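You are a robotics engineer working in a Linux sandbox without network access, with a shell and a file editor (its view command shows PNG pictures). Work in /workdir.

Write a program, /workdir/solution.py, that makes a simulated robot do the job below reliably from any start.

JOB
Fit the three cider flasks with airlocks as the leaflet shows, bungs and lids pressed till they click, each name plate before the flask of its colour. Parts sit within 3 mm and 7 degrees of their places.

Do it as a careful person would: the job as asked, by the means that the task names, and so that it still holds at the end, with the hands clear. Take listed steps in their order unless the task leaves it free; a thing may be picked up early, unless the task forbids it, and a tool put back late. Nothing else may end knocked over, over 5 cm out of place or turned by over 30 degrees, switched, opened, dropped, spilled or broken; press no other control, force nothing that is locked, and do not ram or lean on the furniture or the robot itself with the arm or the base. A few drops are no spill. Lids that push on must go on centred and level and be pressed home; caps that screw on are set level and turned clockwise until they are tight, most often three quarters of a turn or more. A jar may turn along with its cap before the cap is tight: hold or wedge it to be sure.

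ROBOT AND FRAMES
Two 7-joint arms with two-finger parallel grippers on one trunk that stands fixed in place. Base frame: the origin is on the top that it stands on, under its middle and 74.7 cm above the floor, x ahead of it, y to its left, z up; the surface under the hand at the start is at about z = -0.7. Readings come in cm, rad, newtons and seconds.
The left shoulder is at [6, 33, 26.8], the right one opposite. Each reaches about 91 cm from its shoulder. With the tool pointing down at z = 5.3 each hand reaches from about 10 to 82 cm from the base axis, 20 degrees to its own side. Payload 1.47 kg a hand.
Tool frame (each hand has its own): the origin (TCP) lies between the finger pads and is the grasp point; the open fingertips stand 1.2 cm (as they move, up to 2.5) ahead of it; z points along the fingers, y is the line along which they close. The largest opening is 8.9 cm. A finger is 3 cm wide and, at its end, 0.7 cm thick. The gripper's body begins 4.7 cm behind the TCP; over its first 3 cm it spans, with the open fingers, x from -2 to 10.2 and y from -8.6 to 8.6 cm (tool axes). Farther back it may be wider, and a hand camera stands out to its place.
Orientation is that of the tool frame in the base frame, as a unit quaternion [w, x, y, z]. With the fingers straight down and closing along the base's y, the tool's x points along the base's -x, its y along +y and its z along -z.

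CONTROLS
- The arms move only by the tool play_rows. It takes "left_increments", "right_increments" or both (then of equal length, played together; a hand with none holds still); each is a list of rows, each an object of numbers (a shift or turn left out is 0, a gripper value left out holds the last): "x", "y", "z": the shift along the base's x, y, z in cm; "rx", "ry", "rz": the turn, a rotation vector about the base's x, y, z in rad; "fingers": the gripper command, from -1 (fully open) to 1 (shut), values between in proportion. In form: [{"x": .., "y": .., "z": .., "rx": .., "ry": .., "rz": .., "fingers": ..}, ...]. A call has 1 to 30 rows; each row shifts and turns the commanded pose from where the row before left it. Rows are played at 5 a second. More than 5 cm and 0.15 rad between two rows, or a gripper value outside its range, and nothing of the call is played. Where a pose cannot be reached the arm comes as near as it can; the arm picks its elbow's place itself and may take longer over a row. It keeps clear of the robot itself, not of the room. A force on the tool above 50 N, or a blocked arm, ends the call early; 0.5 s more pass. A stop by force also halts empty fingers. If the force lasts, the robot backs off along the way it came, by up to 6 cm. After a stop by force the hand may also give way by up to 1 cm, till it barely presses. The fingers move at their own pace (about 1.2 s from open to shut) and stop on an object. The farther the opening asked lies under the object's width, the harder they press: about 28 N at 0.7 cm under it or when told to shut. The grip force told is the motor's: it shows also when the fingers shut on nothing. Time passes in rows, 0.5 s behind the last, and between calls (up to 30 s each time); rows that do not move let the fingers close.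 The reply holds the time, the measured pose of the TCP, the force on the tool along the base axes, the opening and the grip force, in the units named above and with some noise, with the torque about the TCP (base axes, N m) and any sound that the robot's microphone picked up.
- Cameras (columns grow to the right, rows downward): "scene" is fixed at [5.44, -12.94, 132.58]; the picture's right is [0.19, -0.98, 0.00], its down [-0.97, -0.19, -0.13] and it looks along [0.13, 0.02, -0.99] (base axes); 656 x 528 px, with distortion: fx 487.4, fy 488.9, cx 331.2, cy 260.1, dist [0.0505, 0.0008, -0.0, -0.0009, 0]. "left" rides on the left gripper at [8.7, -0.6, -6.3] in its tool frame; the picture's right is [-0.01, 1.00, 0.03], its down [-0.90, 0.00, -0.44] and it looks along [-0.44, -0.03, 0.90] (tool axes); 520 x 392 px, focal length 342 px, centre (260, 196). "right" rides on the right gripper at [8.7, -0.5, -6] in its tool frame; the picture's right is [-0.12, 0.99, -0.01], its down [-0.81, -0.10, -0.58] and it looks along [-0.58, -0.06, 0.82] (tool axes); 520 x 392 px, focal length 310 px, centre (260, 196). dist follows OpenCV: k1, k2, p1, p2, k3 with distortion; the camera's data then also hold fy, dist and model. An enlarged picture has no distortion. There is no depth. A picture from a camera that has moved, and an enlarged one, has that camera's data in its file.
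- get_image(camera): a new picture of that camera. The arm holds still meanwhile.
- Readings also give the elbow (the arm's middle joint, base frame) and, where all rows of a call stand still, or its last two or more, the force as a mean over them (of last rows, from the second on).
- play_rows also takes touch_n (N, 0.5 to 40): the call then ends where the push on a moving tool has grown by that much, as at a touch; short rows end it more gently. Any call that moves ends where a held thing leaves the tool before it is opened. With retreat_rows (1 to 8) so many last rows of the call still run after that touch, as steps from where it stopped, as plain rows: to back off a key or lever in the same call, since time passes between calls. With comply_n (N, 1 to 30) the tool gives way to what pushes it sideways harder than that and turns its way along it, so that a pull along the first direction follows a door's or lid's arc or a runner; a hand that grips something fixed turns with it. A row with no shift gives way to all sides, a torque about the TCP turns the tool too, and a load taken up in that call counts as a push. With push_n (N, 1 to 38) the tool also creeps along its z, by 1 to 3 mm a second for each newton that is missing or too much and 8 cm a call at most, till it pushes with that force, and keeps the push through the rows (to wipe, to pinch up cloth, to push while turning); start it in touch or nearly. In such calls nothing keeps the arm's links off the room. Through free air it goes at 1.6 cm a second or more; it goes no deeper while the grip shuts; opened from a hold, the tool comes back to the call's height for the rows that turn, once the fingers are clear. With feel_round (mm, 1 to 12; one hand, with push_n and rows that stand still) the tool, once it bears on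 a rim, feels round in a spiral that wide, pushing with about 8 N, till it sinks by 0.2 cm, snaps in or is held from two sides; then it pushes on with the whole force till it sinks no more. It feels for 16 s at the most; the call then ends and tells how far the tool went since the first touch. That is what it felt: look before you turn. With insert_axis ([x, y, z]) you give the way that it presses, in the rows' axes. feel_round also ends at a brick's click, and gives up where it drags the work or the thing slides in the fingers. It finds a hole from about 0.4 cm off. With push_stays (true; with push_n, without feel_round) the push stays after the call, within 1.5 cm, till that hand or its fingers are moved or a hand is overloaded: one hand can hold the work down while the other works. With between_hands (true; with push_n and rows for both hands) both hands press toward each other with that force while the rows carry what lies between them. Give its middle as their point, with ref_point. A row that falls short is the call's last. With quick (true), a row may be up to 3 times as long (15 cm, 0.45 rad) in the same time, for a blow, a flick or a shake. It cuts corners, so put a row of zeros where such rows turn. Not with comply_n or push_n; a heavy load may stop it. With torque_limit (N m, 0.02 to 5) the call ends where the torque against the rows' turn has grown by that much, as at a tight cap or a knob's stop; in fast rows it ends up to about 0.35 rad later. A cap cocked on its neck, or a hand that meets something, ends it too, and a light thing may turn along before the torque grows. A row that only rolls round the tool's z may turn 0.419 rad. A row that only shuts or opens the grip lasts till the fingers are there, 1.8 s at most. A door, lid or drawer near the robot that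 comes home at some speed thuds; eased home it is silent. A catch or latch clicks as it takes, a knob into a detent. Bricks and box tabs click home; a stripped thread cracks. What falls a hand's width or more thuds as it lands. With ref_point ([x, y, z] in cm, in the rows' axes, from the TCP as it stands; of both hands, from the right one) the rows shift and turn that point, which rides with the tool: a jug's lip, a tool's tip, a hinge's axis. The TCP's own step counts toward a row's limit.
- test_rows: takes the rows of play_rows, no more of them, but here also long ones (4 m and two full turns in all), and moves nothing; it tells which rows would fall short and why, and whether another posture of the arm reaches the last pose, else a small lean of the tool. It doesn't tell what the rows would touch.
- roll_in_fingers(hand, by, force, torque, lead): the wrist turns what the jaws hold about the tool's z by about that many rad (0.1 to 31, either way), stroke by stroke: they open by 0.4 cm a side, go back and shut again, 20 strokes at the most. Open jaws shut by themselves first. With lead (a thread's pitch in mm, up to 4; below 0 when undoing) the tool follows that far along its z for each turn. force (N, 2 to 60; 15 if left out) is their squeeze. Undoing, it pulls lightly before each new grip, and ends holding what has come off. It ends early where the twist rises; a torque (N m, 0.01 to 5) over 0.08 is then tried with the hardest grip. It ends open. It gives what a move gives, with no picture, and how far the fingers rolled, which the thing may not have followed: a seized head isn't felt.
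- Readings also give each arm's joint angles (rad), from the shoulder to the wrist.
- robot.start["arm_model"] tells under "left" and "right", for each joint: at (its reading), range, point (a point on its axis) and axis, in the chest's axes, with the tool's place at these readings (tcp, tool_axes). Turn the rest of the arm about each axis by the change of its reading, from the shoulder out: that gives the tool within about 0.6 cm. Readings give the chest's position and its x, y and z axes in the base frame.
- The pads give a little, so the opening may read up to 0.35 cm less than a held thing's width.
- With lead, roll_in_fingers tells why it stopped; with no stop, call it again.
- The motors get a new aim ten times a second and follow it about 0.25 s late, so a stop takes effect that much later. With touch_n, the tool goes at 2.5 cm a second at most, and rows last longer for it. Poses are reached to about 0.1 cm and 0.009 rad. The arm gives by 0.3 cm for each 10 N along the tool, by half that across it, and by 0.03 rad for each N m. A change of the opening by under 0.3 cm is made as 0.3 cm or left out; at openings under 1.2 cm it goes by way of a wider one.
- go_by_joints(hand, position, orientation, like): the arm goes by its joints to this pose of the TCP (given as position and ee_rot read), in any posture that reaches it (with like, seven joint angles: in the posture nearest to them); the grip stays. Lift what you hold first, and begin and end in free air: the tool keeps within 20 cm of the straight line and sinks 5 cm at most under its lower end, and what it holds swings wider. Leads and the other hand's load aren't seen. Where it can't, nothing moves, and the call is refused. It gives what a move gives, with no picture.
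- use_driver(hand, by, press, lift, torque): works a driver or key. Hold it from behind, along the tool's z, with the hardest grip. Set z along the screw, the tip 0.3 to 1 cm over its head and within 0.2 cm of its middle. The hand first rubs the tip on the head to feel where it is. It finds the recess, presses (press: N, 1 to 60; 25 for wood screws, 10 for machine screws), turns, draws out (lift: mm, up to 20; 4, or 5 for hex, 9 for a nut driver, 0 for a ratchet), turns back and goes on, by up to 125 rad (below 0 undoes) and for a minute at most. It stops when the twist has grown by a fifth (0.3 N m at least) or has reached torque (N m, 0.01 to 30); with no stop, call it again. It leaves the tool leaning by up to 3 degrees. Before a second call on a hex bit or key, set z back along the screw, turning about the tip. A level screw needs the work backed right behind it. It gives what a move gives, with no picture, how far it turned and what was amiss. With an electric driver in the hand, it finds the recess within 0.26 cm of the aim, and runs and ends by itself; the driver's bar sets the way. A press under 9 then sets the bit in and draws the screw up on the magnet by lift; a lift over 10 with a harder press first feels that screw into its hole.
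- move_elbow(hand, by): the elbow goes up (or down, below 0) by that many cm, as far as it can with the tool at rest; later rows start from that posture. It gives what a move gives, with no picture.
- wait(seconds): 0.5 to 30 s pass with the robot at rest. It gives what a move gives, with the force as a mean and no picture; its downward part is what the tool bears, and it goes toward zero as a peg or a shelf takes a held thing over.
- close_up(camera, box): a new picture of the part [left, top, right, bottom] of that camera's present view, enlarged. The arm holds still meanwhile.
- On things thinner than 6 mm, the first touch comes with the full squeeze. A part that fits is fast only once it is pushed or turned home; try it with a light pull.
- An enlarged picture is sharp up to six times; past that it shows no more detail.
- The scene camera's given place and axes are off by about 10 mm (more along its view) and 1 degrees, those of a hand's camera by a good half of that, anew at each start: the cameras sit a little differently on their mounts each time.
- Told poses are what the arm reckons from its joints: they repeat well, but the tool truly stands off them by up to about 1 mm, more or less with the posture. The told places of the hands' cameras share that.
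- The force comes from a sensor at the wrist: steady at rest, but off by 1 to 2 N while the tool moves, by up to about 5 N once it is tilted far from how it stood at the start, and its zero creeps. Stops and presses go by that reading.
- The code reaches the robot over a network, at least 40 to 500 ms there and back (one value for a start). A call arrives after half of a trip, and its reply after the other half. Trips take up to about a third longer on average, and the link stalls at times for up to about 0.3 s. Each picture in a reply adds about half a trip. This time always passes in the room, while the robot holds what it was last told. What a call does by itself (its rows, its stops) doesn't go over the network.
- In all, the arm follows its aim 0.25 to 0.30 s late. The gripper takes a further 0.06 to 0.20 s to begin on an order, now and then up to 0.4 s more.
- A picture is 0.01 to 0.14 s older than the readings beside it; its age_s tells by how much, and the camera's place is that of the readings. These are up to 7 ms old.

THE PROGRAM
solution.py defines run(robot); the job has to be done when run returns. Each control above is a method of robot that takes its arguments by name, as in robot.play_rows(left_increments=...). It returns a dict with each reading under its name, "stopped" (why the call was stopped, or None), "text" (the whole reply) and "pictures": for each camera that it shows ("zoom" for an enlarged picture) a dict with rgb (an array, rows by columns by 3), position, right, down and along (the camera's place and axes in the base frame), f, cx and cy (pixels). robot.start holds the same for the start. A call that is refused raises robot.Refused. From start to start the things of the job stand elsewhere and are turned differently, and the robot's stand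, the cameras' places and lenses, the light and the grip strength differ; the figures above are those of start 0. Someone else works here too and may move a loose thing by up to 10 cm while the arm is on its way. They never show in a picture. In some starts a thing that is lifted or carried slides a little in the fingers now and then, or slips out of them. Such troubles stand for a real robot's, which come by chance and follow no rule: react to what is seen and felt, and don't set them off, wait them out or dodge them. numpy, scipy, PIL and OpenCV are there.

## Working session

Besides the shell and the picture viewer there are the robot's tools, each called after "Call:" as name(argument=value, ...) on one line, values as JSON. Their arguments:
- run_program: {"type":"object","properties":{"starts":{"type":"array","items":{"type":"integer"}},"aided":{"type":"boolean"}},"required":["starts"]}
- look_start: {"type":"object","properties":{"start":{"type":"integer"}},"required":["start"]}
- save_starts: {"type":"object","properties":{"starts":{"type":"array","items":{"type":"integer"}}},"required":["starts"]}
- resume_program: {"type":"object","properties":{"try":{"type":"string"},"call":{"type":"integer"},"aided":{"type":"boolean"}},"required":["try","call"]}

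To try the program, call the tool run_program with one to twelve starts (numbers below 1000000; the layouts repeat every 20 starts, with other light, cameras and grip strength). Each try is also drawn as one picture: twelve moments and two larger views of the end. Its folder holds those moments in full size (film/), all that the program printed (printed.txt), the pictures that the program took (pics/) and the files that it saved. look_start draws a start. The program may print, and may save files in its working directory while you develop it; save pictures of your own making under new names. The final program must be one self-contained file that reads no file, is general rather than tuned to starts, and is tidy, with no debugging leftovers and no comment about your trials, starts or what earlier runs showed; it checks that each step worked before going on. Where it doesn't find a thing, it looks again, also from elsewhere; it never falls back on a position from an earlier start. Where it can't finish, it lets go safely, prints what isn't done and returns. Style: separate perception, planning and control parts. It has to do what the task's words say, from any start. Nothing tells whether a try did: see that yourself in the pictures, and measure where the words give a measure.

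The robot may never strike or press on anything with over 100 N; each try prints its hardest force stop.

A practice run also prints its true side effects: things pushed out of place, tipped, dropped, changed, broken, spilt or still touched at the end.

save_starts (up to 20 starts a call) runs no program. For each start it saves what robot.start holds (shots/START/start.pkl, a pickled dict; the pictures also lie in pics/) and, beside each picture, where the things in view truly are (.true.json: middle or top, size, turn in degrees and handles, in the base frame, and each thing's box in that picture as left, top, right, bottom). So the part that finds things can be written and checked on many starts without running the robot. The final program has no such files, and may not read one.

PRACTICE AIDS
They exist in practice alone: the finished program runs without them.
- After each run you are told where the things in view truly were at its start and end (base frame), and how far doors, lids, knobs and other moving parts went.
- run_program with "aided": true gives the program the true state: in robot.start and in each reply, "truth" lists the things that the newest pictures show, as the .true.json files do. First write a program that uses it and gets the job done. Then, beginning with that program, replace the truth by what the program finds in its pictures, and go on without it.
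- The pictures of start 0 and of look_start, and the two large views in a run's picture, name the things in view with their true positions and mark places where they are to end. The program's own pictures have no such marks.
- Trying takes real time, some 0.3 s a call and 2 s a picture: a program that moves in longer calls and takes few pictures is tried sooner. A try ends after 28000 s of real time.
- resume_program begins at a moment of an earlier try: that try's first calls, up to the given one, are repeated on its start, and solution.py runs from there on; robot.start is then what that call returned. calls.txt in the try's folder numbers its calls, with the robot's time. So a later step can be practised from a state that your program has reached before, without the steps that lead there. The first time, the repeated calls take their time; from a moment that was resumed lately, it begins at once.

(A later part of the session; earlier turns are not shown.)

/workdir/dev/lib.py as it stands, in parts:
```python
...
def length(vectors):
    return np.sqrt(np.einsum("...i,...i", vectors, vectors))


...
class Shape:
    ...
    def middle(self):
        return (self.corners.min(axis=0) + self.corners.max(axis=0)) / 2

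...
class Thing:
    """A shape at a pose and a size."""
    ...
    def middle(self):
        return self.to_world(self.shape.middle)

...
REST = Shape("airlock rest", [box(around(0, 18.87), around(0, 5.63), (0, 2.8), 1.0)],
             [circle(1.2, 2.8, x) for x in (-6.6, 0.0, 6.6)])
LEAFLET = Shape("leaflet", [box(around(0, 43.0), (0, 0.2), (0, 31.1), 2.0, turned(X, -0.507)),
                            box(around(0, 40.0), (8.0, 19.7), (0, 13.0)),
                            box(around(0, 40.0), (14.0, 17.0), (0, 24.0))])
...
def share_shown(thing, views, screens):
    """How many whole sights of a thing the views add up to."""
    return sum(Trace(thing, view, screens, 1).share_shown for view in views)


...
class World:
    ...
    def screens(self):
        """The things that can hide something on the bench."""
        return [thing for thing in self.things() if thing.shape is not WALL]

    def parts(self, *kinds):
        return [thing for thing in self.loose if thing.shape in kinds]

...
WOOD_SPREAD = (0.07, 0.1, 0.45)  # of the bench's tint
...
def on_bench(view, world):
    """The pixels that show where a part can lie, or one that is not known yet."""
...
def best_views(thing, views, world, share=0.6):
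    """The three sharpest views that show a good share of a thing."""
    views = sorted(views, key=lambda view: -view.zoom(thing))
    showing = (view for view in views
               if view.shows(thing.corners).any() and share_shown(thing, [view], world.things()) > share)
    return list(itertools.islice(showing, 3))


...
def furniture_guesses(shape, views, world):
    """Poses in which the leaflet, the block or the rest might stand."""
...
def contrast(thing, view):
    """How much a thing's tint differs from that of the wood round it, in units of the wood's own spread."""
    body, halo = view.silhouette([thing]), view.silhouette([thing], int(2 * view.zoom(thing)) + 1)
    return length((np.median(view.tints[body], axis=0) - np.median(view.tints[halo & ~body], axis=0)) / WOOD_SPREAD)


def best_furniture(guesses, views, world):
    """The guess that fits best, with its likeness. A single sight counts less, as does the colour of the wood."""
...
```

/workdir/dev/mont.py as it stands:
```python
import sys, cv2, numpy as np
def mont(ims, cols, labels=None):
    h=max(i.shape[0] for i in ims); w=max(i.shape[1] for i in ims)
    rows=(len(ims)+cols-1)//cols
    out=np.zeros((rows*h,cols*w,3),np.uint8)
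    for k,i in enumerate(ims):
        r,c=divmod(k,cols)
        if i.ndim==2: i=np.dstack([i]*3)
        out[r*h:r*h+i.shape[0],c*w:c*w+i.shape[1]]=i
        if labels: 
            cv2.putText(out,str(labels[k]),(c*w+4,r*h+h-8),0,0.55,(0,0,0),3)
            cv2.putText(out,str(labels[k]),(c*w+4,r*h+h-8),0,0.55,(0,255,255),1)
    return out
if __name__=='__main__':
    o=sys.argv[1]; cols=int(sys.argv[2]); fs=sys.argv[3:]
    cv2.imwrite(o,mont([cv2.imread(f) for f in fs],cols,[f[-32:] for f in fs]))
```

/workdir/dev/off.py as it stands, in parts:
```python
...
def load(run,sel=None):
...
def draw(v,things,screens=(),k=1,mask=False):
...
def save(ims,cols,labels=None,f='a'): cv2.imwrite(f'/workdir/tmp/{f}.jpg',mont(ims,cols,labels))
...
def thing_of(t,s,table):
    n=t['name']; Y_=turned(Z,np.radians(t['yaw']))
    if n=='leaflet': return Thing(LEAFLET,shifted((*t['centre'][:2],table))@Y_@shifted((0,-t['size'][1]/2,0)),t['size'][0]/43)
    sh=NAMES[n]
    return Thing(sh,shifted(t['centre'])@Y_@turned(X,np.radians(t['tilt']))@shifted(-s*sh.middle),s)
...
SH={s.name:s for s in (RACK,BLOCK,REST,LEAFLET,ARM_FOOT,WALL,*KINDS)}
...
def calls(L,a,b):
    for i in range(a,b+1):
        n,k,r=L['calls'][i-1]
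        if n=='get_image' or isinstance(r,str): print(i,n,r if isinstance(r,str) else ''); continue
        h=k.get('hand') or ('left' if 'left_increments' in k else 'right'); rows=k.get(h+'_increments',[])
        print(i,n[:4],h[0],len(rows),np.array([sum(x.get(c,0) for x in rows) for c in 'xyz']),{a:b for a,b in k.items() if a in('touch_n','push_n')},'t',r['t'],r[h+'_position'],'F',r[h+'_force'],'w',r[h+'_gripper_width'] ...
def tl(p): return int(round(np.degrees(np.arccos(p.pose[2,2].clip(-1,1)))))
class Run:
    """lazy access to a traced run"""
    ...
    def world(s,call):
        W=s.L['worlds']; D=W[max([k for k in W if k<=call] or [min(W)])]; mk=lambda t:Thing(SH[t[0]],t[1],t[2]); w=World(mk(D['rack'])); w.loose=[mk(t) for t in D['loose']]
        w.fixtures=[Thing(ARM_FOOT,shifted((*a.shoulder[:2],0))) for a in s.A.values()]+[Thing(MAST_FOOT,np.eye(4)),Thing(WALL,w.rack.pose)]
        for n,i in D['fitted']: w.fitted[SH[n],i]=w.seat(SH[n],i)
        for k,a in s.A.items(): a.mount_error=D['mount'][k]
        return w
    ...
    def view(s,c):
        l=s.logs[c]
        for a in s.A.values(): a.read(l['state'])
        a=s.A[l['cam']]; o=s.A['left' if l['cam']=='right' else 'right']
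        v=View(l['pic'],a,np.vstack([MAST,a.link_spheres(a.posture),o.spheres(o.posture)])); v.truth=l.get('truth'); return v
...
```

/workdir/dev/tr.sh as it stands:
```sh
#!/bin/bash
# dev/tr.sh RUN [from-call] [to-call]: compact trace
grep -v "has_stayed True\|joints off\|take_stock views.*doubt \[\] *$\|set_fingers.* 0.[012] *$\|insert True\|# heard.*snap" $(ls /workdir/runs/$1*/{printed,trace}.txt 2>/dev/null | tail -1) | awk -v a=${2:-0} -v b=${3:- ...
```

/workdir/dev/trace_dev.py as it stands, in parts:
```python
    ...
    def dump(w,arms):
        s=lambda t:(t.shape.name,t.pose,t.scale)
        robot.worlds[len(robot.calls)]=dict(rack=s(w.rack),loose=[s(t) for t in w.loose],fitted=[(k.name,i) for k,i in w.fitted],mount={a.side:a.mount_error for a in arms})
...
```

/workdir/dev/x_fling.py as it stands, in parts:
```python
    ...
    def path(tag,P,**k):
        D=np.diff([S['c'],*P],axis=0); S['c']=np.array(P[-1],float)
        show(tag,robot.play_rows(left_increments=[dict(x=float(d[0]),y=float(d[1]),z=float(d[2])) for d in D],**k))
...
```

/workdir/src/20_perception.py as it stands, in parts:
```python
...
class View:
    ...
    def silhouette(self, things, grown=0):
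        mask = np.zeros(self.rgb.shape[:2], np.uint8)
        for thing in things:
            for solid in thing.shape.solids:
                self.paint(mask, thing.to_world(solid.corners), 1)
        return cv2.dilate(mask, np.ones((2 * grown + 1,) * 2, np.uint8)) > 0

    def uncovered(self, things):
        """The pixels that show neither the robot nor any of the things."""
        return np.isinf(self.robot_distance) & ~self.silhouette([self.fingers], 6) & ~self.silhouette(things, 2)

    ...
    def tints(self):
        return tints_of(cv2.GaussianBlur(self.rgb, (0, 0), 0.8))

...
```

```bash
cd /workdir/dev; cat > t7.py <<'E'
from off import *
R=Run('051_start201')
for c in (282,391):
    w=R.world(c); print(c,[(t.shape.name[:6],np.round(t.middle,1).tolist(),tl(t)) for t in w.loose])
ims=[];cs=[287,295,331,369]
for c in cs:
    w=R.world(c); ims.append(draw(R.view(c),w.loose,k=1.2))
cs2=[c for c in sorted(R.logs) if 391<c<398]
for c in cs2:
    w=R.world(c); ims.append(draw(R.view(c),w.loose,k=1.2))
save(ims,3,cs+cs2)
calls(R.L,288,290); calls(R.L,332,336)
E
python t7.py;  ./tr.sh 051_start201 0 60 | cut -c1-260 | grep -v look_at | head
```

```text
282 [('leafle', [61.3, -10.1, 13.4], 0), ('bell', [65.8, 58.4, 0.9], 0), ('lid', [63.2, 9.6, 0.4], 0), ('bell', [75.8, 16.1, 0.9], 0), ('bell', [72.9, 32.0, 0.9], 0), ('lid', [46.5, -3.4, 0.4], 0), ('lid', [10.0, -12.2, 0.4], 0), ('cup', [95.4, 49.9, 2.9], 164), ('slotte', [19.5, 3.5, -0.0], 0), ('airloc', [94.1, 19.2, 1.9], 90), ('cup', [66.7, 40.5, 1.2], 90)]
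391 [('leafle', [61.3, -10.1, 13.4], 0), ('bell', [65.8, 58.2, 0.9], 0), ('lid', [63.2, 9.6, 0.4], 0), ('bell', [75.8, 16.1, 0.9], 0), ('lid', [46.5, -3.4, 0.4], 0), ('lid', [10.0, -12.2, 0.4], 0), ('cup', [95.4, 49.9, 2.9], 164), ('slotte', [19.5, 3.5, -0.0], 0), ('airloc', [94.1, 19.2, 1.9], 90), ('bell', [72.7, 32.1, 0.9], 0)]
288 play l 11 [-0.84 -0.82 -5.13] {'touch_n': 4.0} t 524.5 [69.27, 43.16, 6.94] F [-0.7, 0.4, 0.6] w 5.17 0.2 stopped in row 11 (left hand): the force on the tool changed by as much as was asked; the  
289 play l 2 [0.73 0.63 4.52] {} t 525.5 [69.93, 43.79, 11.25] F [-0.5, -0.1, -0.8] w 5.17 0.1  
290 play l 9 [-9.7  -1.88 22.93] {} t 528.0 [60.29, 41.88, 34.35] F [0.1, -0.2, -0.7] w 5.17 0.1  
332 play l 11 [-0.98 -1.08 -5.11] {'touch_n': 4.0} t 597.8 [68.69, 43.36, 6.46] F [-0.6, 0.3, 0.3] w 5.17 0.2  
333 get_image 
334 play l 7 [-0.61 -0.59 -3.39] {'touch_n': 4.0} t 599.4 [68.64, 43.17, 5.87] F [-0.6, -0.2, 1.0] w 5.19 0.4 stopped in row 4 (left hand): the force on the tool changed by as much as was asked; the c 
335 play l 2 [1.04 1.29 5.57] {} t 600.6 [69.61, 44.51, 11.44] F [-0.5, 0.1, -0.1] w 5.17 0.0  
336 play l 9 [-9.71 -1.93 22.83] {} t 603.0 [59.89, 42.65, 34.32] F [-0.5, 0.1, 0.0] w 5.17 0.1  
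 4 7 calibrate [45.26 24.39 -1.05] 0.929 0.68 
 4 7 find_rack rack@[45.26 24.39 7.17]/0 (2s)
 24 42 calibrate [45.37 24.75 -0.91] 0.927 0.71 
 24 42 match_plates [red yellow green] 
 24 42 take_stock views 10 missing [] doubt [cup@[91.25 17.81 1.04]/90 cup@[78.45 10.39 1.04]/90 lid@[83.05 7.21 1.24]/107] (37s)
 31 92 sink 6.0 -> 0.15 c0 
 33 96 calibrate [45.37 24.74 -0.76] 0.924 0.72 
 33 96 ==== left yellow@[13.03 0.44 1.97]/0 w4.4 tilt 22->23 seat True (2s)
 37 106 follow_up yellow@[13.22 0.48 1.97]/0 err[0.12 -0.02 0.07]/0 s0.66 l0.43
 42 114 set_fingers 3.24 -> 4.44 27.7 
```

View /workdir/tmp/a.jpg

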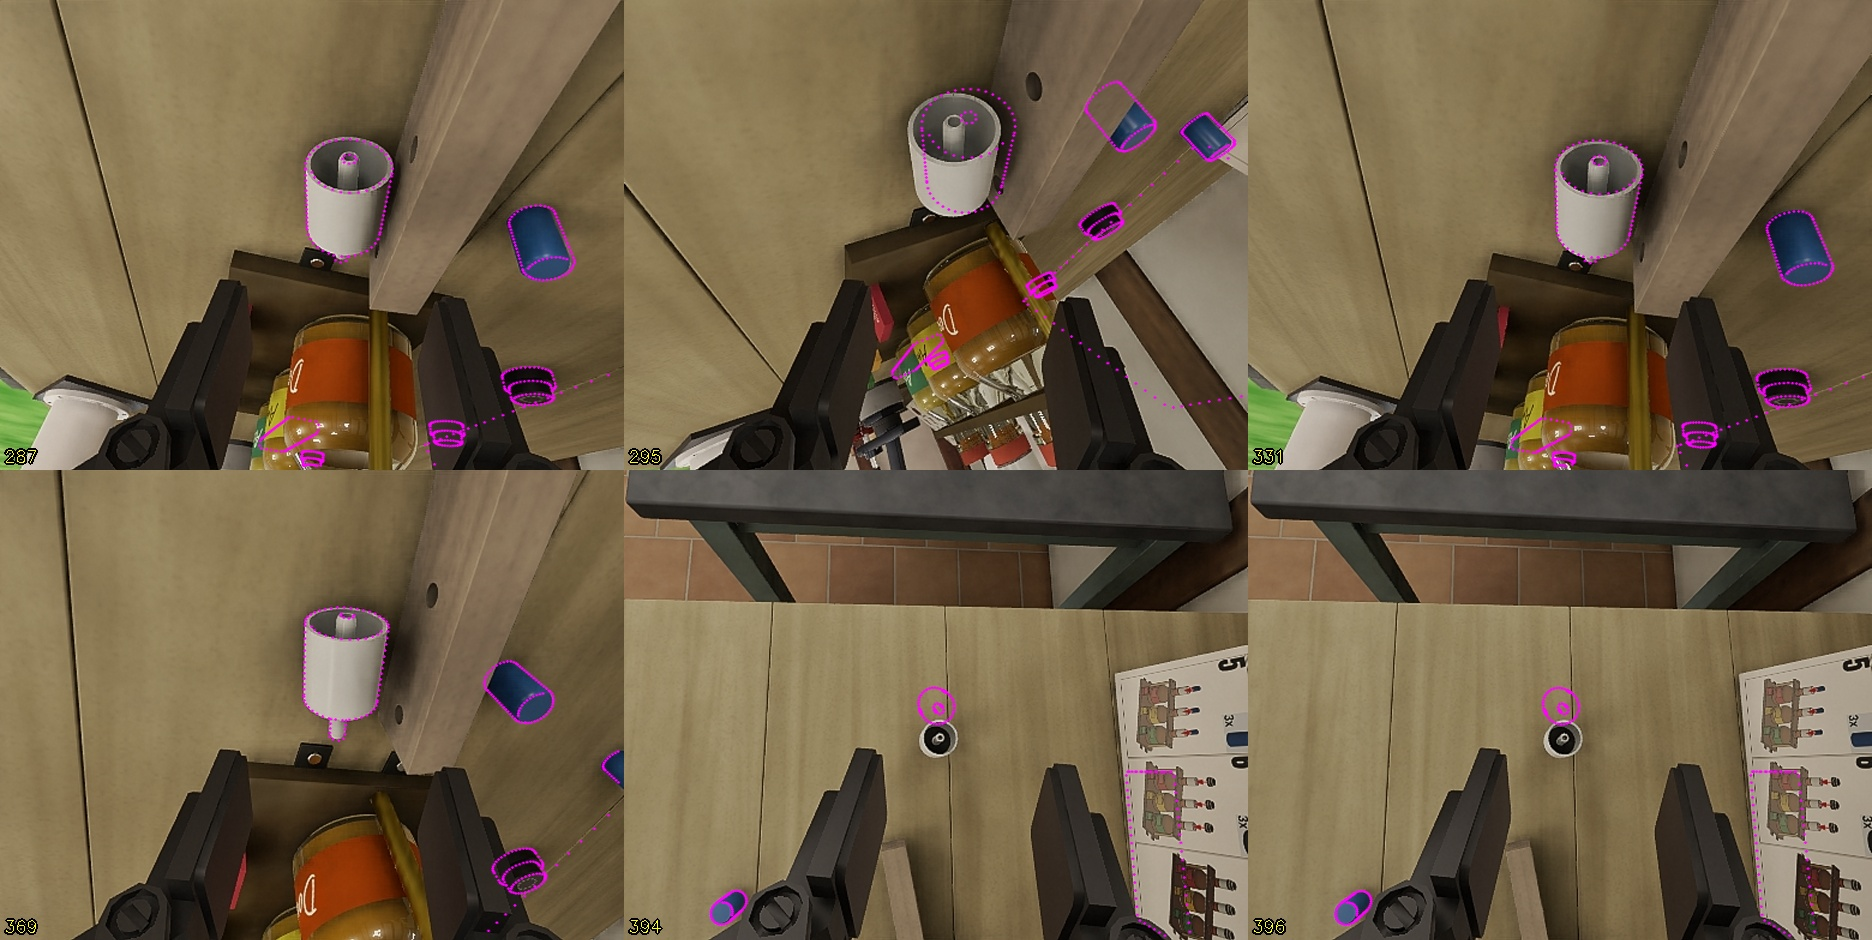

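```bash
cd /workdir/dev; ls -d ../runs/* | wc -l; du -sh ../runs; cat > furn.py <<'E'
from off import *
import os
truth={};res={}
for d in sorted(glob.glob('/workdir/runs/0*')):
    if not os.path.exists(d+'/log.pkl'): continue
    n=int(d.split('start')[-1].split('_')[0]); L=pickle.load(open(d+'/log.pkl','rb'))
    if not isinstance(L,dict) or 'log' not in L: continue
    for l in L['log']:
        for t in l.get('truth') or []:
            if t['name'] in('airlock rest','leaflet','slotted block'): truth.setdefault((n%20,t['name']),t)
    if L.get('worlds') and int(os.path.basename(d)[:3])>=22 and min(L['worlds'])>20:
        D=L['worlds'][min(L['worlds'])]; res[os.path.basename(d)]=(n,min(L['worlds']),[t for t in D['loose'] if t[0] in('airlock rest','leaflet','slotted block')])
pickle.dump((truth,res),open('/workdir/data/furn.pkl','wb'))
for d,(n,c,ts) in res.items():
    s=''
    for name in('leaflet','airlock rest','slotted block'):
        f=[Thing(SH[t[0]],t[1],t[2]) for t in ts if t[0]==name]; t=truth.get((n%20,name))
        s+=f' {name[:7]} '+('none' if not f else str(np.round(f[0].middle[:2])) if not t else '%.1f'%length(f[0].middle[:2]-t['centre'][:2]))
    print(d,n%20,s)
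E
time python furn.py
```

```text
123
5.7G	../runs
022_start102 2  leaflet 0.1 airlock 0.1 slotted 0.1
023_start103 3  leaflet 0.1 airlock 0.2 slotted 0.1
023_start115 15  leaflet 0.1 airlock 0.0 slotted 0.3
024_start101 1  leaflet 0.2 airlock 0.0 slotted 0.2
024_start110 10  leaflet 0.0 airlock 0.1 slotted 0.1
024_start112 12  leaflet 0.1 airlock 0.1 slotted 0.1
025_start104 4  leaflet 0.1 airlock 0.1 slotted 0.1
025_start106 6  leaflet 0.1 airlock 0.1 slotted 0.2
025_start107 7  leaflet 0.1 airlock 0.1 slotted 0.2
026_start106 6  leaflet 0.1 airlock 0.1 slotted 0.2
027_start107 7  leaflet 0.1 airlock 0.1 slotted 0.2
028_start108 8  leaflet 0.2 airlock 0.1 slotted 0.1
028_start109 9  leaflet 0.1 airlock 0.2 slotted 1.5
028_start111 11  leaflet 0.2 airlock 0.1 slotted 0.1
028_start113 13  leaflet 0.1 airlock 0.2 slotted 0.1
033_start114 14  leaflet 0.2 airlock [36.  4.] slotted 0.3
033_start117 17  leaflet 0.2 airlock 0.2 slotted 0.2
033_start118 18  leaflet 0.1 airlock 0.2 slotted 0.2
033_start119 19  leaflet 0.3 airlock 6.9 slotted 0.2
039_start120 0  leaflet 0.1 airlock 0.1 slotted 0.4
039_start122 2  leaflet 0.0 airlock 7.1 slotted 0.1
039_start128 8  leaflet 0.2 airlock 0.6 slotted 0.1
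041_start125 5  leaflet 0.1 airlock 0.2 slotted 0.6
042_start121 1  leaflet 0.8 airlock 6.6 slotted 0.3
042_start129 9  leaflet 0.1 airlock 0.3 slotted 0.2
042_start132 12  leaflet 0.2 airlock 0.1 slotted 0.3
042_start136 16  leaflet 0.2 airlock 0.2 slotted 0.1
043_start123 3  leaflet 0.3 airlock 0.1 slotted 0.1
043_start124 4  leaflet 0.3 airlock 0.1 slotted 1.5
043_start126 6  leaflet 0.2 airlock 0.0 slotted 0.2
043_start127 7  leaflet 0.2 airlock 1.0 slotted 0.2
044_start130 10  leaflet 0.2 airlock 83.3 slotted 0.1
044_start131 11  leaflet 0.5 airlock 0.1 slotted 0.2
044_start133 13  leaflet 0.1 airlock 0.1 slotted 0.1
044_start134 14  leaflet 0.2 airlock [36.  5.] slotted 0.4
045_start130 10  leaflet 0.3 airlock 0.1 slotted 0.1
045_start131 11  leaflet 1.1 airlock 0.1 slotted 0.2
045_start135 15  leaflet 0.1 airlock 0.0 slotted 0.2
045_start137 17  leaflet 0.1 airlock 0.1 slotted 0.1
045_start138 18  leaflet 0.0 airlock 30.2 slotted 0.2
045_start139 19  leaflet 0.4 airlock 0.0 slotted 0.2
046_start81 1  leaflet 1.6 airlock 0.2 slotted 0.2
046_start92 12  leaflet 0.2 airlock 0.2 slotted 0.0
046_start96 16  leaflet 0.2 airlock 0.1 slotted 0.1
046_start97 17  leaflet 0.2 airlock 0.1 slotted 0.1
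048_start25 5  leaflet 0.1 airlock 0.2 slotted 0.1
048_start45 5  leaflet 0.2 airlock 0.1 slotted 0.2
048_start85 5  leaflet 0.1 airlock 0.1 slotted 0.3
051_start201 1  leaflet 43.3 airlock 30.5 slotted 0.2
051_start202 2  leaflet 0.2 airlock 0.1 slotted 0.1
051_start203 3  leaflet 0.3 airlock 0.2 slotted 0.2
051_start210 10  leaflet 0.9 airlock 2.7 slotted 0.1
051_start211 11  leaflet 1.0 airlock 0.1 slotted 0.1
051_start212 12  leaflet 0.1 airlock 0.2 slotted 0.2
051_start213 13  leaflet 0.2 airlock 0.0 slotted 0.1
051_start214 14  leaflet 0.2 airlock [ 48. -61.] slotted 0.2
051_start215 15  leaflet 0.1 airlock 0.1 slotted 0.2
051_start217 17  leaflet 0.1 airlock 3.4 slotted 0.2
051_start218 18  leaflet 0.1 airlock 0.1 slotted 0.1
051_start219 19  leaflet 0.2 airlock 0.1 slotted 0.1
real	0m6.394s
user	0m3.243s
sys	0m1.973s
```

```bash
cd /workdir; cat src/28_near.py; sed -n 130,270p src/20_perception.py
```

```text
# ======================================================================================
# Perception: close looks
# ======================================================================================


def second_thoughts(part, like, view, world):
    """A part and its likeness, or another account of it that fits a close view clearly better."""
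    rivals = dict(accounts(part.shape, part.middle, [view], world))
    askew, askew_like = propped_up([part, *rivals], [view], world)
    doubt = 1.5 if is_upright(part) and not world.has_loss_near(part.middle) else 1.15
    best = max([(part, 1.15 * like), *rivals.items(), (askew, askew_like / doubt)], key=lambda pair: pair[1])[0]
    return best, likeness(best, [view], world)


def follow_up(world, view, wanted):
    """Corrects a wanted part and the things near it by a fresh view, and forgets those that are gone."""
    colour_chances(view, world)
    for thing in sorted(world.loose, key=view.zoom, reverse=True):
        needed = 0.25 if thing is wanted else 0.7
        if view.zoom(thing) > 10 and share_shown(thing, [view], world.screens()) > needed:
            is_part = thing.shape in KINDS
            can_turn = not (is_part and thing.shape.is_round and abs(thing.pose[2, 2]) > 0.8)
            seen, score = best_fit([thing], [view], world.screens(), sliding(0.4, 0.25 / thing.radius * can_turn))
            seen = right_way_round(seen, [view]) if thing is wanted else seen
            score = likeness(seen, [view], world) if is_part else score
            if thing is wanted and score < SURE_LIKENESS:
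                seen, score = second_thoughts(seen, score, view, world.without(thing))
            if score < LEAST_LIKENESS:
                world.lose(thing)
            elif is_part:
                thing.pose = seen.pose


def has_stayed(part, view, world):
    """Whether a part is, for all that a view shows, where it was seen a moment ago."""
    if share_shown(part, [view], world.screens()) < 0.25:
        return True
    colour_chances(view, world)
    seen, _ = best_fit([part], [view], world.screens(), sliding(0.3))
    return length(seen.middle - part.middle) < 0.6 and likeness(seen, [view], world) > LEAST_LIKENESS / 2


def squeezed(part, view):
    """A held part as it looks: the fingers flatten a rubber bung."""
    if part.shape is not BUNG:
        return part
    closing = inverse(part.pose) @ view.tool[:, 1]
    flattening = 1 - (view.arm.opening + PAD_GIVE) / np.ptp(part.corners @ view.tool[:3, 1])
    return replace(part, shape=BUNG.carried(np.eye(4) - flattening * np.outer(closing, closing)))


def find_held(part, view):
    """A part in the fingers, which may have slid or swung from where it was taken.

    The simplest account that fits is preferred. The size of a hard round part tells its distance, too.
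    """
    if view.arm.opening < EDGE_ON_WIDTH:
        return part
    x, y, z = view.tool[:3, :3].T
    model, across = squeezed(part, view), unit(np.cross(y, part.middle - view.eye))
    steady, score = best_fit([model], [view], (), freedom([0.15 * across, 0.1 * y], 0.002 * np.eye(3)))
    slid, slid_score = best_fit([model], [view], (), freedom([0.6 * x, 0.1 * y, 0.6 * z], 0.002 * np.eye(3)))
    swung, swung_score = best_fit([model, slid], [view], (), freedom([0.6 * x, 0.1 * y, 0.6 * z], [0.2 * y]))
    has_slid = slid_score > 1.2 * score or abs((steady.middle - model.middle) @ across) > 0.2
    held = slid if has_slid and slid_score > 0.95 * score else steady
    held = swung if swung_score > 1.2 * max(score, slid_score) else held
    if part.shape in (CUP, BELL, LID):
        held = settle(held, [view], (), freedom(0.3 * np.eye(3)), (2.5, 1.5, 1.2, 1.0))
    return replace(part, pose=held.pose)


def assembly(world):
    """The rack and what has been fitted to it, as one thing; the bells are hidden in their cups."""
    shapes = [RACK] + [kind.carried(shifted((FLASK_XS[flask], *kind.seat)))
                       for kind, flask in world.fitted if kind is not BELL]
    whole = Shape("assembly", [solid for shape in shapes for solid in shape.solids],
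                  [mark for shape in shapes for mark in shape.marks])
    return replace(world.rack, shape=whole)


def find_standing(plate, view, world):
    """A plate that is known to stand upright between the fingers, but not how far along them."""
    colour_chances(view, world)
    along, across, _ = plate.pose[:3, :3].T
    guesses = [replace(plate, pose=shifted(shift * along) @ plate.pose) for shift in (0.0, -0.8, 0.8)]
    return best_fit(guesses, [view], (), freedom([0.5 * along, 0.1 * across]))[0]


def find_seated(seat, view, world):
    """The part that a view shows at or next to a seat, or None. In doubt it stands upright."""
    colour_chances(view, world)
    offset = rack_offset(view, world, seat)
    expected = [replace(seat, pose=offset @ seat.pose)]
    part, score = best_fit(expected, [view], world.screens(), sliding(0.25))
    if seat.shape is not BELL:  # of which too little is in view to tell its height or tilt
        cocked, cocked_score = best_fit(expected, [view], world.screens(), freedom(0.3 * np.eye(3), 0.15 * np.eye(3)))
        part = cocked if cocked_score > 1.25 * score else part
    if likeness(part, [view], world) > LEAST_LIKENESS:
        return replace(part, pose=inverse(offset) @ part.pose)
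    return None


def rack_offset(view, world, part):
    """The motion that takes the rack from where it is thought to be to where a view shows it behind a part.

    For a bell or a lid, only its cup counts. Down at the plates, too little is in view to tell the height.
    """
    if part.shape in (BELL, LID):
        cups = [world.seat(CUP, flask) for flask in range(len(FLASK_XS))]
        landmark, free = min(cups, key=lambda cup: length(cup.middle - part.middle)), sliding(0.2)
    else:
        landmark = assembly(world)
        free = freedom(0.2 * np.eye(3), 0.004 * np.eye(3)) if part.shape in AIRLOCK else sliding(0.15, 0.004)
    return fit(landmark, [view], [part, *world.fixtures], free).pose @ inverse(landmark.pose)


        self.share_shown = shown.sum() / max(len(shown), 1)
        points, tangents = points[shown], tangents[shown]
        pixels = view.project(points)
        along = unit(view.project(points + 0.01 * tangents) - pixels)
        across = along[:, ::-1] * (1, -1)
        moved = view.project(points[:, None] + 0.01 * np.eye(3)) - pixels[:, None]
        rates = np.einsum("nij,nj->ni", moved, across) / 0.01
        growth = np.einsum("ni,ni->n", points - thing.pose[:3, 3], rates)
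        self.thing_rates = np.column_stack([rates, np.cross(points - thing.middle, rates), growth])
        axes = view.pose[:3, :3]
        self.camera_rates = -np.hstack([rates @ axes, np.cross(points - view.eye, rates) @ axes])
        self.strengths = self.offsets = np.zeros((0, 2 * reach + 1), np.float32)
        if len(points):
            self.find_edges(view.rgb, view.chances.get(thing.shape), pixels, along, across, reach)

    def find_edges(self, rgb, chances, pixels, along, across, reach):
        """Edges count less where the thing's colour is on neither side of them."""
        steps = np.arange(-reach - 2, reach + 3)
        lines = pixels[:, None] + steps[:, None] * across[:, None]
        before, on, after = (sampled(rgb, lines + side * along[:, None]) for side in (-1, 0, 1))
        colours = (before + on + after) / 3
        slopes = length(colours[:, 2:] - colours[:, :-2])
        left, middle, right = slopes[:, :-2], slopes[:, 1:-1], slopes[:, 2:]
        peaks = (middle > left) & (middle >= right)
        contrast = np.maximum(middle - length(after - before)[:, 2:-2], 0) / (length(colours[:, 2:-2]) + 40)
        self.strengths = peaks * contrast / (contrast + EDGE_CONTRAST)
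        if chances is not None:
            self.strengths *= ramp(cv2.dilate(sampled(chances, lines), np.ones((1, 7), np.uint8)), -0.2, 0.5)[:, 2:-2]
        self.offsets = steps[2:-2] + peaks * (right - left) / np.maximum(2 * (2 * middle - left - right), 1e-6)

    def matches(self, width, change=np.zeros(7)):
        """For each sample, the offset and merit of the best edge within about width px of where a change puts it."""
        expected = (self.thing_rates @ change)[:, None]
        merits = self.strengths * np.exp(-0.5 * ((self.offsets - expected) / width) ** 2)
        best = np.arange(len(merits)), merits.argmax(axis=1)
        return self.offsets[best], merits[best]


def best_change(thing, views, screens, free, finest):
    """The change of a thing that puts most of its edges on edges of the pictures."""
    zoom = max(view.zoom(thing) for view in views)
    sway = zoom * (length(free[:, :3]) + 0.6 * thing.radius * length(free[:, 3:])).max()
    reach = int(np.clip(3 * sway, 5, 90))
    traces = [Trace(thing, view, screens, reach) for view in views]
    strengths = np.vstack([trace.strengths for trace in traces])
    if len(strengths) < 8:
        return np.zeros(7)
    rates = np.float32(np.vstack([trace.thing_rates for trace in traces]) @ free.T)
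    stride = 1 + len(rates) // 300
    strengths, rates = np.pad(strengths[::stride], ((0, 0), (1, 1))), rates[::stride]
    chance, count = np.random.default_rng(0), 20 * len(free) ** 2
    guesses, spread = np.zeros((1, len(free))), 1.3
    for _ in range(5):
        fresh = np.resize(guesses, (count, len(free))) + spread * chance.normal(size=(count, len(free)))
        guesses, spread = np.vstack([guesses, fresh]), spread * 0.5
        width = max(finest, 0.4 * sway * spread)
        evidence = cv2.dilate(strengths, np.ones((1, 2 * int(0.7 * width) + 1), np.uint8))
        evidence = cv2.GaussianBlur(evidence, (2 * int(2 * width) + 1, 1), 0.7 * width)
        evidence[:, [0, -1]] = 0
        columns = np.clip(np.float32(guesses) @ rates.T + reach + 1.5, 0, 2 * reach + 2).astype(np.int32)
        scores = evidence[np.arange(len(rates)), columns].mean(axis=1) * (1 - 0.01 * length(guesses) ** 2)
        guesses = guesses[np.argsort(-scores)[:count // 16]]
    return guesses[0] @ free


def settle(thing, views, screens, free, widths=(2.5, 1.5, 1.2)):
    """Draws a thing that is nearly right onto the edges of the pictures, by least squares."""
    for width in widths:
        traces = [Trace(thing, view, screens, int(3 * width)) for view in views]
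        offsets, merits = np.hstack([trace.matches(width) for trace in traces])
        rates = np.vstack([trace.thing_rates for trace in traces]) @ free.T
        weighted = rates.T * merits / EDGE_NOISE ** 2
        thing = varied(thing, np.linalg.solve(weighted @ rates + np.eye(len(free)), weighted @ offsets) @ free)
    return thing


def model_blur(thing, views):
    """How many pixels the edges may be off because the model is not exact."""
    return max([1.0] + [view.zoom(thing) * MODEL_ERROR for view in views])


def fit(thing, views, screens, free, blur=1.0):
    """Searches for a thing within its freedom; with more blur, the views may disagree more."""
    blur *= model_blur(thing, views)
    rough = varied(thing, best_change(thing, views, screens, free, blur))
    return settle(rough, views, screens, free, np.multiply((2.5, 1.5, 1.2), blur))


def support(thing, views, screens, blur=1.0):
    """How well the pictures show the thing's edges where it is thought to be, from 0 to 1."""
    width = 1.2 * blur * model_blur(thing, views)
    merits = np.concatenate([Trace(thing, view, screens, int(3 * width)).matches(width)[1] for view in views])
    return merits.sum() / (len(merits) + 10)


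def best_fit(guesses, views, screens, free, blur=1.0):
    """The guess that can be fitted to the views best, and its support."""
    def rated(things):
        return max(((thing, support(thing, views, screens, blur)) for thing in things), key=lambda pair: pair[1])

    best, _ = rated([fit(guess, views, screens, free, blur) for guess in guesses])
    return rated([best, fit(best, views, screens, 0.5 * free, blur)])


def share_shown(thing, views, screens):
    """How many whole sights of a thing the views add up to."""
    return sum(Trace(thing, view, screens, 1).share_shown for view in views)


def calibrate(landmark, views, screens, rise=0.4):
    """Corrects the cameras' mounts so that all views agree on a standing landmark, and returns it.

    Its height may be off by about rise.
    """
    arms = list({view.arm: None for view in views})
    usual, free = np.array([0.5, 0.5, 0.5, 0.01, 0.01, 0.01]), sliding(1.2, 0.05, rise, 0.04)
    for leeway, width in ((1.2, 3), (0.8, 3), (0.5, 2), (0, 4), (0, 2), (0, 1.5), (0, 1.2)):
        errors = [np.concatenate(difference(np.eye(4), arm.mount_error)) / usual for arm in arms]
        pull = -np.concatenate([*errors, np.zeros(len(free))])
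        normal = np.eye(len(pull))
        for view in views:
            loose = sliding(leeway, 0.02 * leeway, leeway)
            change = best_change(landmark, [view], screens, loose, 2.0) if leeway else np.zeros(7)
            trace = Trace(landmark, view, screens, int(3 * width + 40 * leeway))
            offsets, merits = trace.matches(width, change)
            rates = np.hstack([trace.camera_rates * usual, trace.thing_rates @ free.T])
            columns = np.r_[6 * arms.index(view.arm) + np.arange(6), -len(free):0]
            weighted = rates.T * merits / EDGE_NOISE ** 2
            normal[np.ix_(columns, columns)] += weighted @ rates
            pull[columns] += weighted @ offsets
        steps = np.linalg.solve(normal, pull)
        for arm, step in zip(arms, steps[:-len(free)].reshape(-1, 6) * usual):
            arm.mount_error = arm.mount_error @ shifted(step[:3]) @ turned(step[3:])
        landmark = varied(landmark, steps[-len(free):] @ free)
    return landmark
```

```bash
cd /workdir/dev; cat > t7.py <<'E'
from off import *
R=Run('051_start201'); w=R.world(34); cs=sorted(R.logs)[:10]; V=[R.view(c) for c in cs]
truth,_=pickle.load(open('/workdir/data/furn.pkl','rb'))
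tl_=thing_of(truth[1,'leaflet'],1,w.table)
save([draw(v,w.parts(LEAFLET,REST),w.screens(),k=0.8) for v in V],4,cs)
w.loose=[]
for g in furniture_guesses(LEAFLET,V,w)+[tl_]:
    f=best_furniture([g],V,w)
    print(g.middle,[(t.middle,round(t.scale,2),round(s,2),len(best_views(t,V,w,.3)),[round(contrast(t,v),1) for v in best_views(t,V,w,.3)]) for t,s in f.items()])
print([round(share_shown(tl_,[v],w.screens()),2) for v in V])
E
python t7.py
```

```text
[ 45.   -21.    12.88] [(array([ 45.19, -19.45,  13.32]), np.float64(1.03), np.float64(0.29), 3, [np.float64(0.2), np.float64(0.2), np.float64(0.2)])]
[39.   -2.   12.88] [(array([37.77, -0.43, 13.06]), np.float64(1.01), np.float64(0.15), 3, [np.float64(0.4), np.float64(1.1), np.float64(0.3)])]
[100.    13.    12.88] []
[25.   -9.   12.88] [(array([23.16, -7.73, 12.85]), np.float64(1.0), np.float64(0.22), 3, [np.float64(0.6), np.float64(0.3), np.float64(0.7)])]
[26.   46.   12.88] []
[ 15.   -14.    12.88] []
[37.    4.   12.88] [(array([38.25,  4.1 , 12.31]), np.float64(0.96), np.float64(0.22), 3, [np.float64(0.2), np.float64(0.2), np.float64(0.3)])]
[73.   74.   12.88] [(array([73.99, 73.23, 14.24]), np.float64(1.1), np.float64(0.13), 2, [np.float64(0.1), np.float64(0.1)])]
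[29.    0.   12.88] [(array([29.3 , -1.98, 12.27]), np.float64(0.95), np.float64(0.29), 3, [np.float64(0.4), np.float64(1.0), np.float64(0.6)])]
[14.   39.   12.88] []
[98.4  12.29 12.66] []
[np.float64(0.0), np.float64(0.0), np.float64(0.27), np.float64(0.0), np.float64(0.12), np.float64(0.23), np.float64(0.24), np.float64(0.0), np.float64(0.0), np.float64(0.05)]
```

View /workdir/tmp/a.jpg

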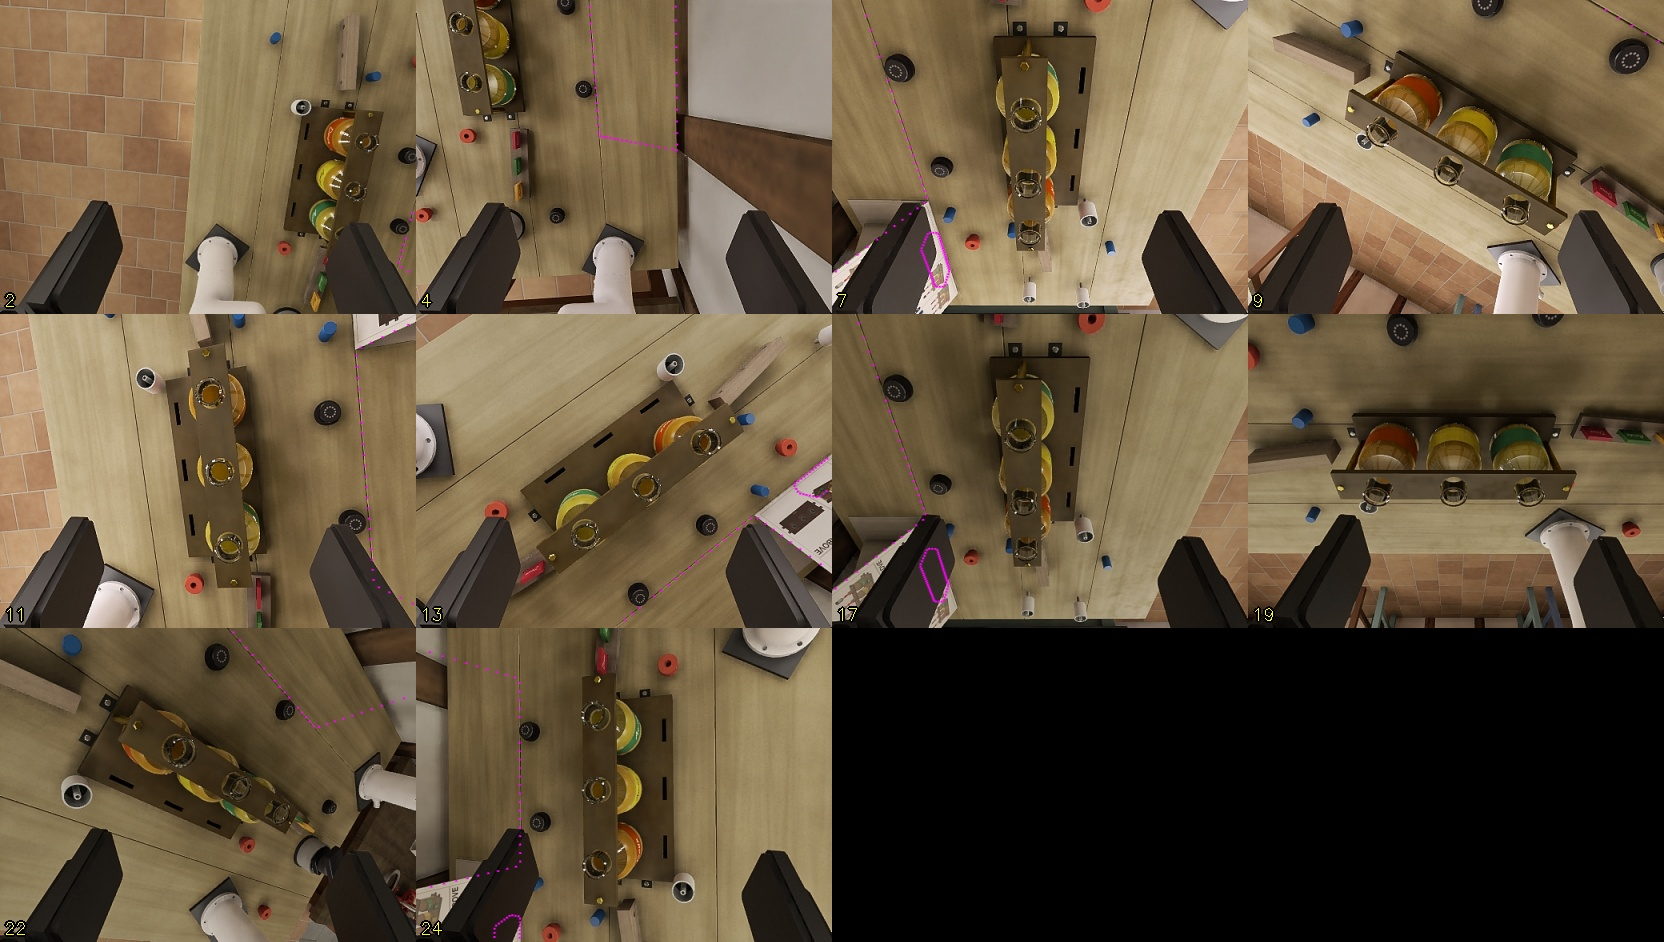

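```bash
cd /workdir/dev; sed -n 1,128p ../src/20_perception.py | grep -n "def \|class " ; cat > t7.py <<'E'
from off import *
truth,res=pickle.load(open('/workdir/data/furn.pkl','rb'))
for d,(n,c0,ts) in list(res.items())[::2]:
    R=Run(d); w=R.world(c0); cs=[c for c in sorted(R.logs) if c<c0]; V=[R.view(c) for c in cs]
    t=thing_of(truth[n%20,'leaflet'],1,w.table); w.loose=[]
    out=[]
    for v in best_views(t,V,w,.2):
        b=on_bench(v,w); body=v.silhouette([t])
        wood=np.median(v.tints[b],axis=0); m=np.median(v.tints[body&v.uncovered(w.screens())],axis=0)
        out.append('%.1f/%.1f %s'%(contrast(t,v),length((m-wood)/WOOD_SPREAD),m[:2]))
    print(d,wood[:2],*out)
E
time python t7.py
```

```text
11:def ramp(values, zero, one):
15:def sampled(image, pixels):
20:def tints_of(rgb):
26:class View:
29:    def __init__(self, picture, arm, robot_spheres):
44:    def pose(self):
48:    def eye(self):
52:    def rays(self):
56:    def zoom(self, thing):
60:    def project(self, points):
65:    def paint(self, image, corners, value):
69:    def silhouette(self, things, grown=0):
76:    def uncovered(self, things):
80:    def shows(self, points, screens=()):
94:    def tints(self):
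97:    def seen_from_above(self, image, frame, cells, pitch):
104:def freedom(shifts=(), turns=(), growth=0.0):
111:def sliding(shift, turn=0.0, rise=0.0, growth=0.0):
116:def varied(thing, change):
122:class Trace:
125:    def __init__(self, thing, view, screens, reach):
022_start102 [0.29 0.38] 4.6/3.1 [0.07 0.06] 4.6/4.1 [0.06 0.08] 4.8/4.8 [0.05 0.07]
023_start115 [0.05 0.25] 3.2/2.8 [0.06 0.02] 3.0/3.1 [-0.07  0.05]
024_start110 [0.23 0.11] 2.8/2.1 [ 0.1  -0.01] 3.1/2.8 [ 0.1  -0.01] 2.5/2.0 [0.11 0.01]
025_start104 [0.27 0.36] 4.5/3.9 [0.05 0.07] 5.4/4.9 [0.01 0.09] 4.4/4.4 [0.03 0.11]
025_start107 [0.18 0.4 ] 3.0/4.7 [-0.04  0.12] 4.6/4.2 [0.06 0.05] 3.9/4.3 [0.05 0.04]
027_start107 [0.04 0.52] 6.3/4.2 [-0.04  0.12]
028_start109 [0.18 0.31] 3.1/2.9 [0.03 0.05] 3.4/2.7 [0.03 0.05] 3.5/3.0 [0.02 0.13]
028_start113 [0.27 0.43] 4.4/3.6 [0.08 0.11] 4.7/3.7 [0.09 0.12] 3.8/4.1 [0.1  0.12]
033_start117 [0.26 0.19] 3.7/3.2 [-0.05 -0.01] 3.5/4.1 [-0.04 -0.  ] 3.4/4.0 [0.01 0.03]
033_start119 [0.17 0.1 ] 2.9/2.1 [ 0.03 -0.01] 2.9/2.4 [ 0.03 -0.01] 2.7/2.9 [-0.01 -0.03]
039_start122 [0.15 0.14] 3.3/2.8 [0.02 0.  ] 3.6/3.6 [ 0.02 -0.01] 3.7/3.4 [-0.03 -0.06]
041_start125 [0.15 0.21] 3.3/2.7 [0.1  0.05] 2.8/2.6 [ 0.06 -0.02] 2.5/3.1 [ 0.06 -0.02]
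042_start129 [0.37 0.26] 5.3/5.5 [0.08 0.03] 3.3/3.5 [0.16 0.18] 5.3/4.6 [0.11 0.02]
042_start136 [0.14 0.39] 3.8/3.0 [0.08 0.01] 3.7/2.8 [0.08 0.01] 4.6/4.1 [0.01 0.04]
043_start124 [0.17 0.41] 4.1/3.5 [0.07 0.06] 4.7/4.1 [0.07 0.05] 3.9/4.1 [0.07 0.04]
043_start127 [0.04 0.39] 4.3/3.5 [ 0.05 -0.02] 3.8/3.6 [-0.01  0.06]
044_start131 [0.13 0.17] 2.8/1.9 [-0.01  0.11] 3.0/2.9 [0.02 0.09] 2.6/2.4 [-0.01  0.11]
044_start134 [0.17 0.27] 3.4/2.6 [0.04 0.06] 4.1/3.8 [0.01 0.04] 3.7/3.6 [0.01 0.04]
045_start131 [0.14 0.17] 2.9/2.9 [0.02 0.09] 2.4/2.5 [-0.01  0.11] 1.7/1.8 [0.04 0.11]
045_start137 [0.28 0.14] 4.0/3.4 [ 0.01 -0.  ] 3.7/4.2 [0.02 0.01]
045_start139 [0.26 0.18] 3.8/3.1 [-0.05  0.07] 3.5/3.4 [ 0.09 -0.03] 3.5/3.5 [ 0.09 -0.03]
046_start92 [0.19 0.22] 3.0/2.9 [-0.04  0.02] 2.9/3.0 [0.03 0.02] 3.4/3.5 [0.02 0.01]
046_start97 [0.1  0.26] 3.3/2.7 [ 0.05 -0.01] 3.8/3.3 [ 0.04 -0.  ] 3.2/3.1 [0.04 0.01]
048_start45 [0.21 0.23] 2.6/2.0 [0.04 0.09] 2.6/2.3 [0.05 0.11] 2.5/2.7 [0.05 0.11]
051_start201 [0.15 0.35] 2.6/3.0 [0.07 0.06] 2.3/1.5 [0.16 0.19] 1.3/1.5 [0.14 0.22]
051_start203 [0.11 0.3 ] 3.2/2.4 [0.04 0.05] 3.1/2.9 [0.02 0.06]
051_start211 [0.15 0.37] 4.2/3.1 [0.06 0.16] 4.6/4.4 [0.01 0.08] 3.0/3.0 [0.08 0.11]
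051_start213 [0.16 0.1 ] 2.7/2.3 [0.05 0.04] 1.9/1.9 [0.06 0.07] 2.7/2.3 [0.01 0.08]
051_start215 [0.15 0.26] 2.6/2.2 [-0.01  0.13] 3.2/3.5 [0. 0.]
051_start218 [0.22 0.23] 2.4/2.1 [-0.02  0.12] 2.5/3.1 [0.06 0.07]
real	0m5.345s
user	0m5.129s
sys	0m0.350s
```

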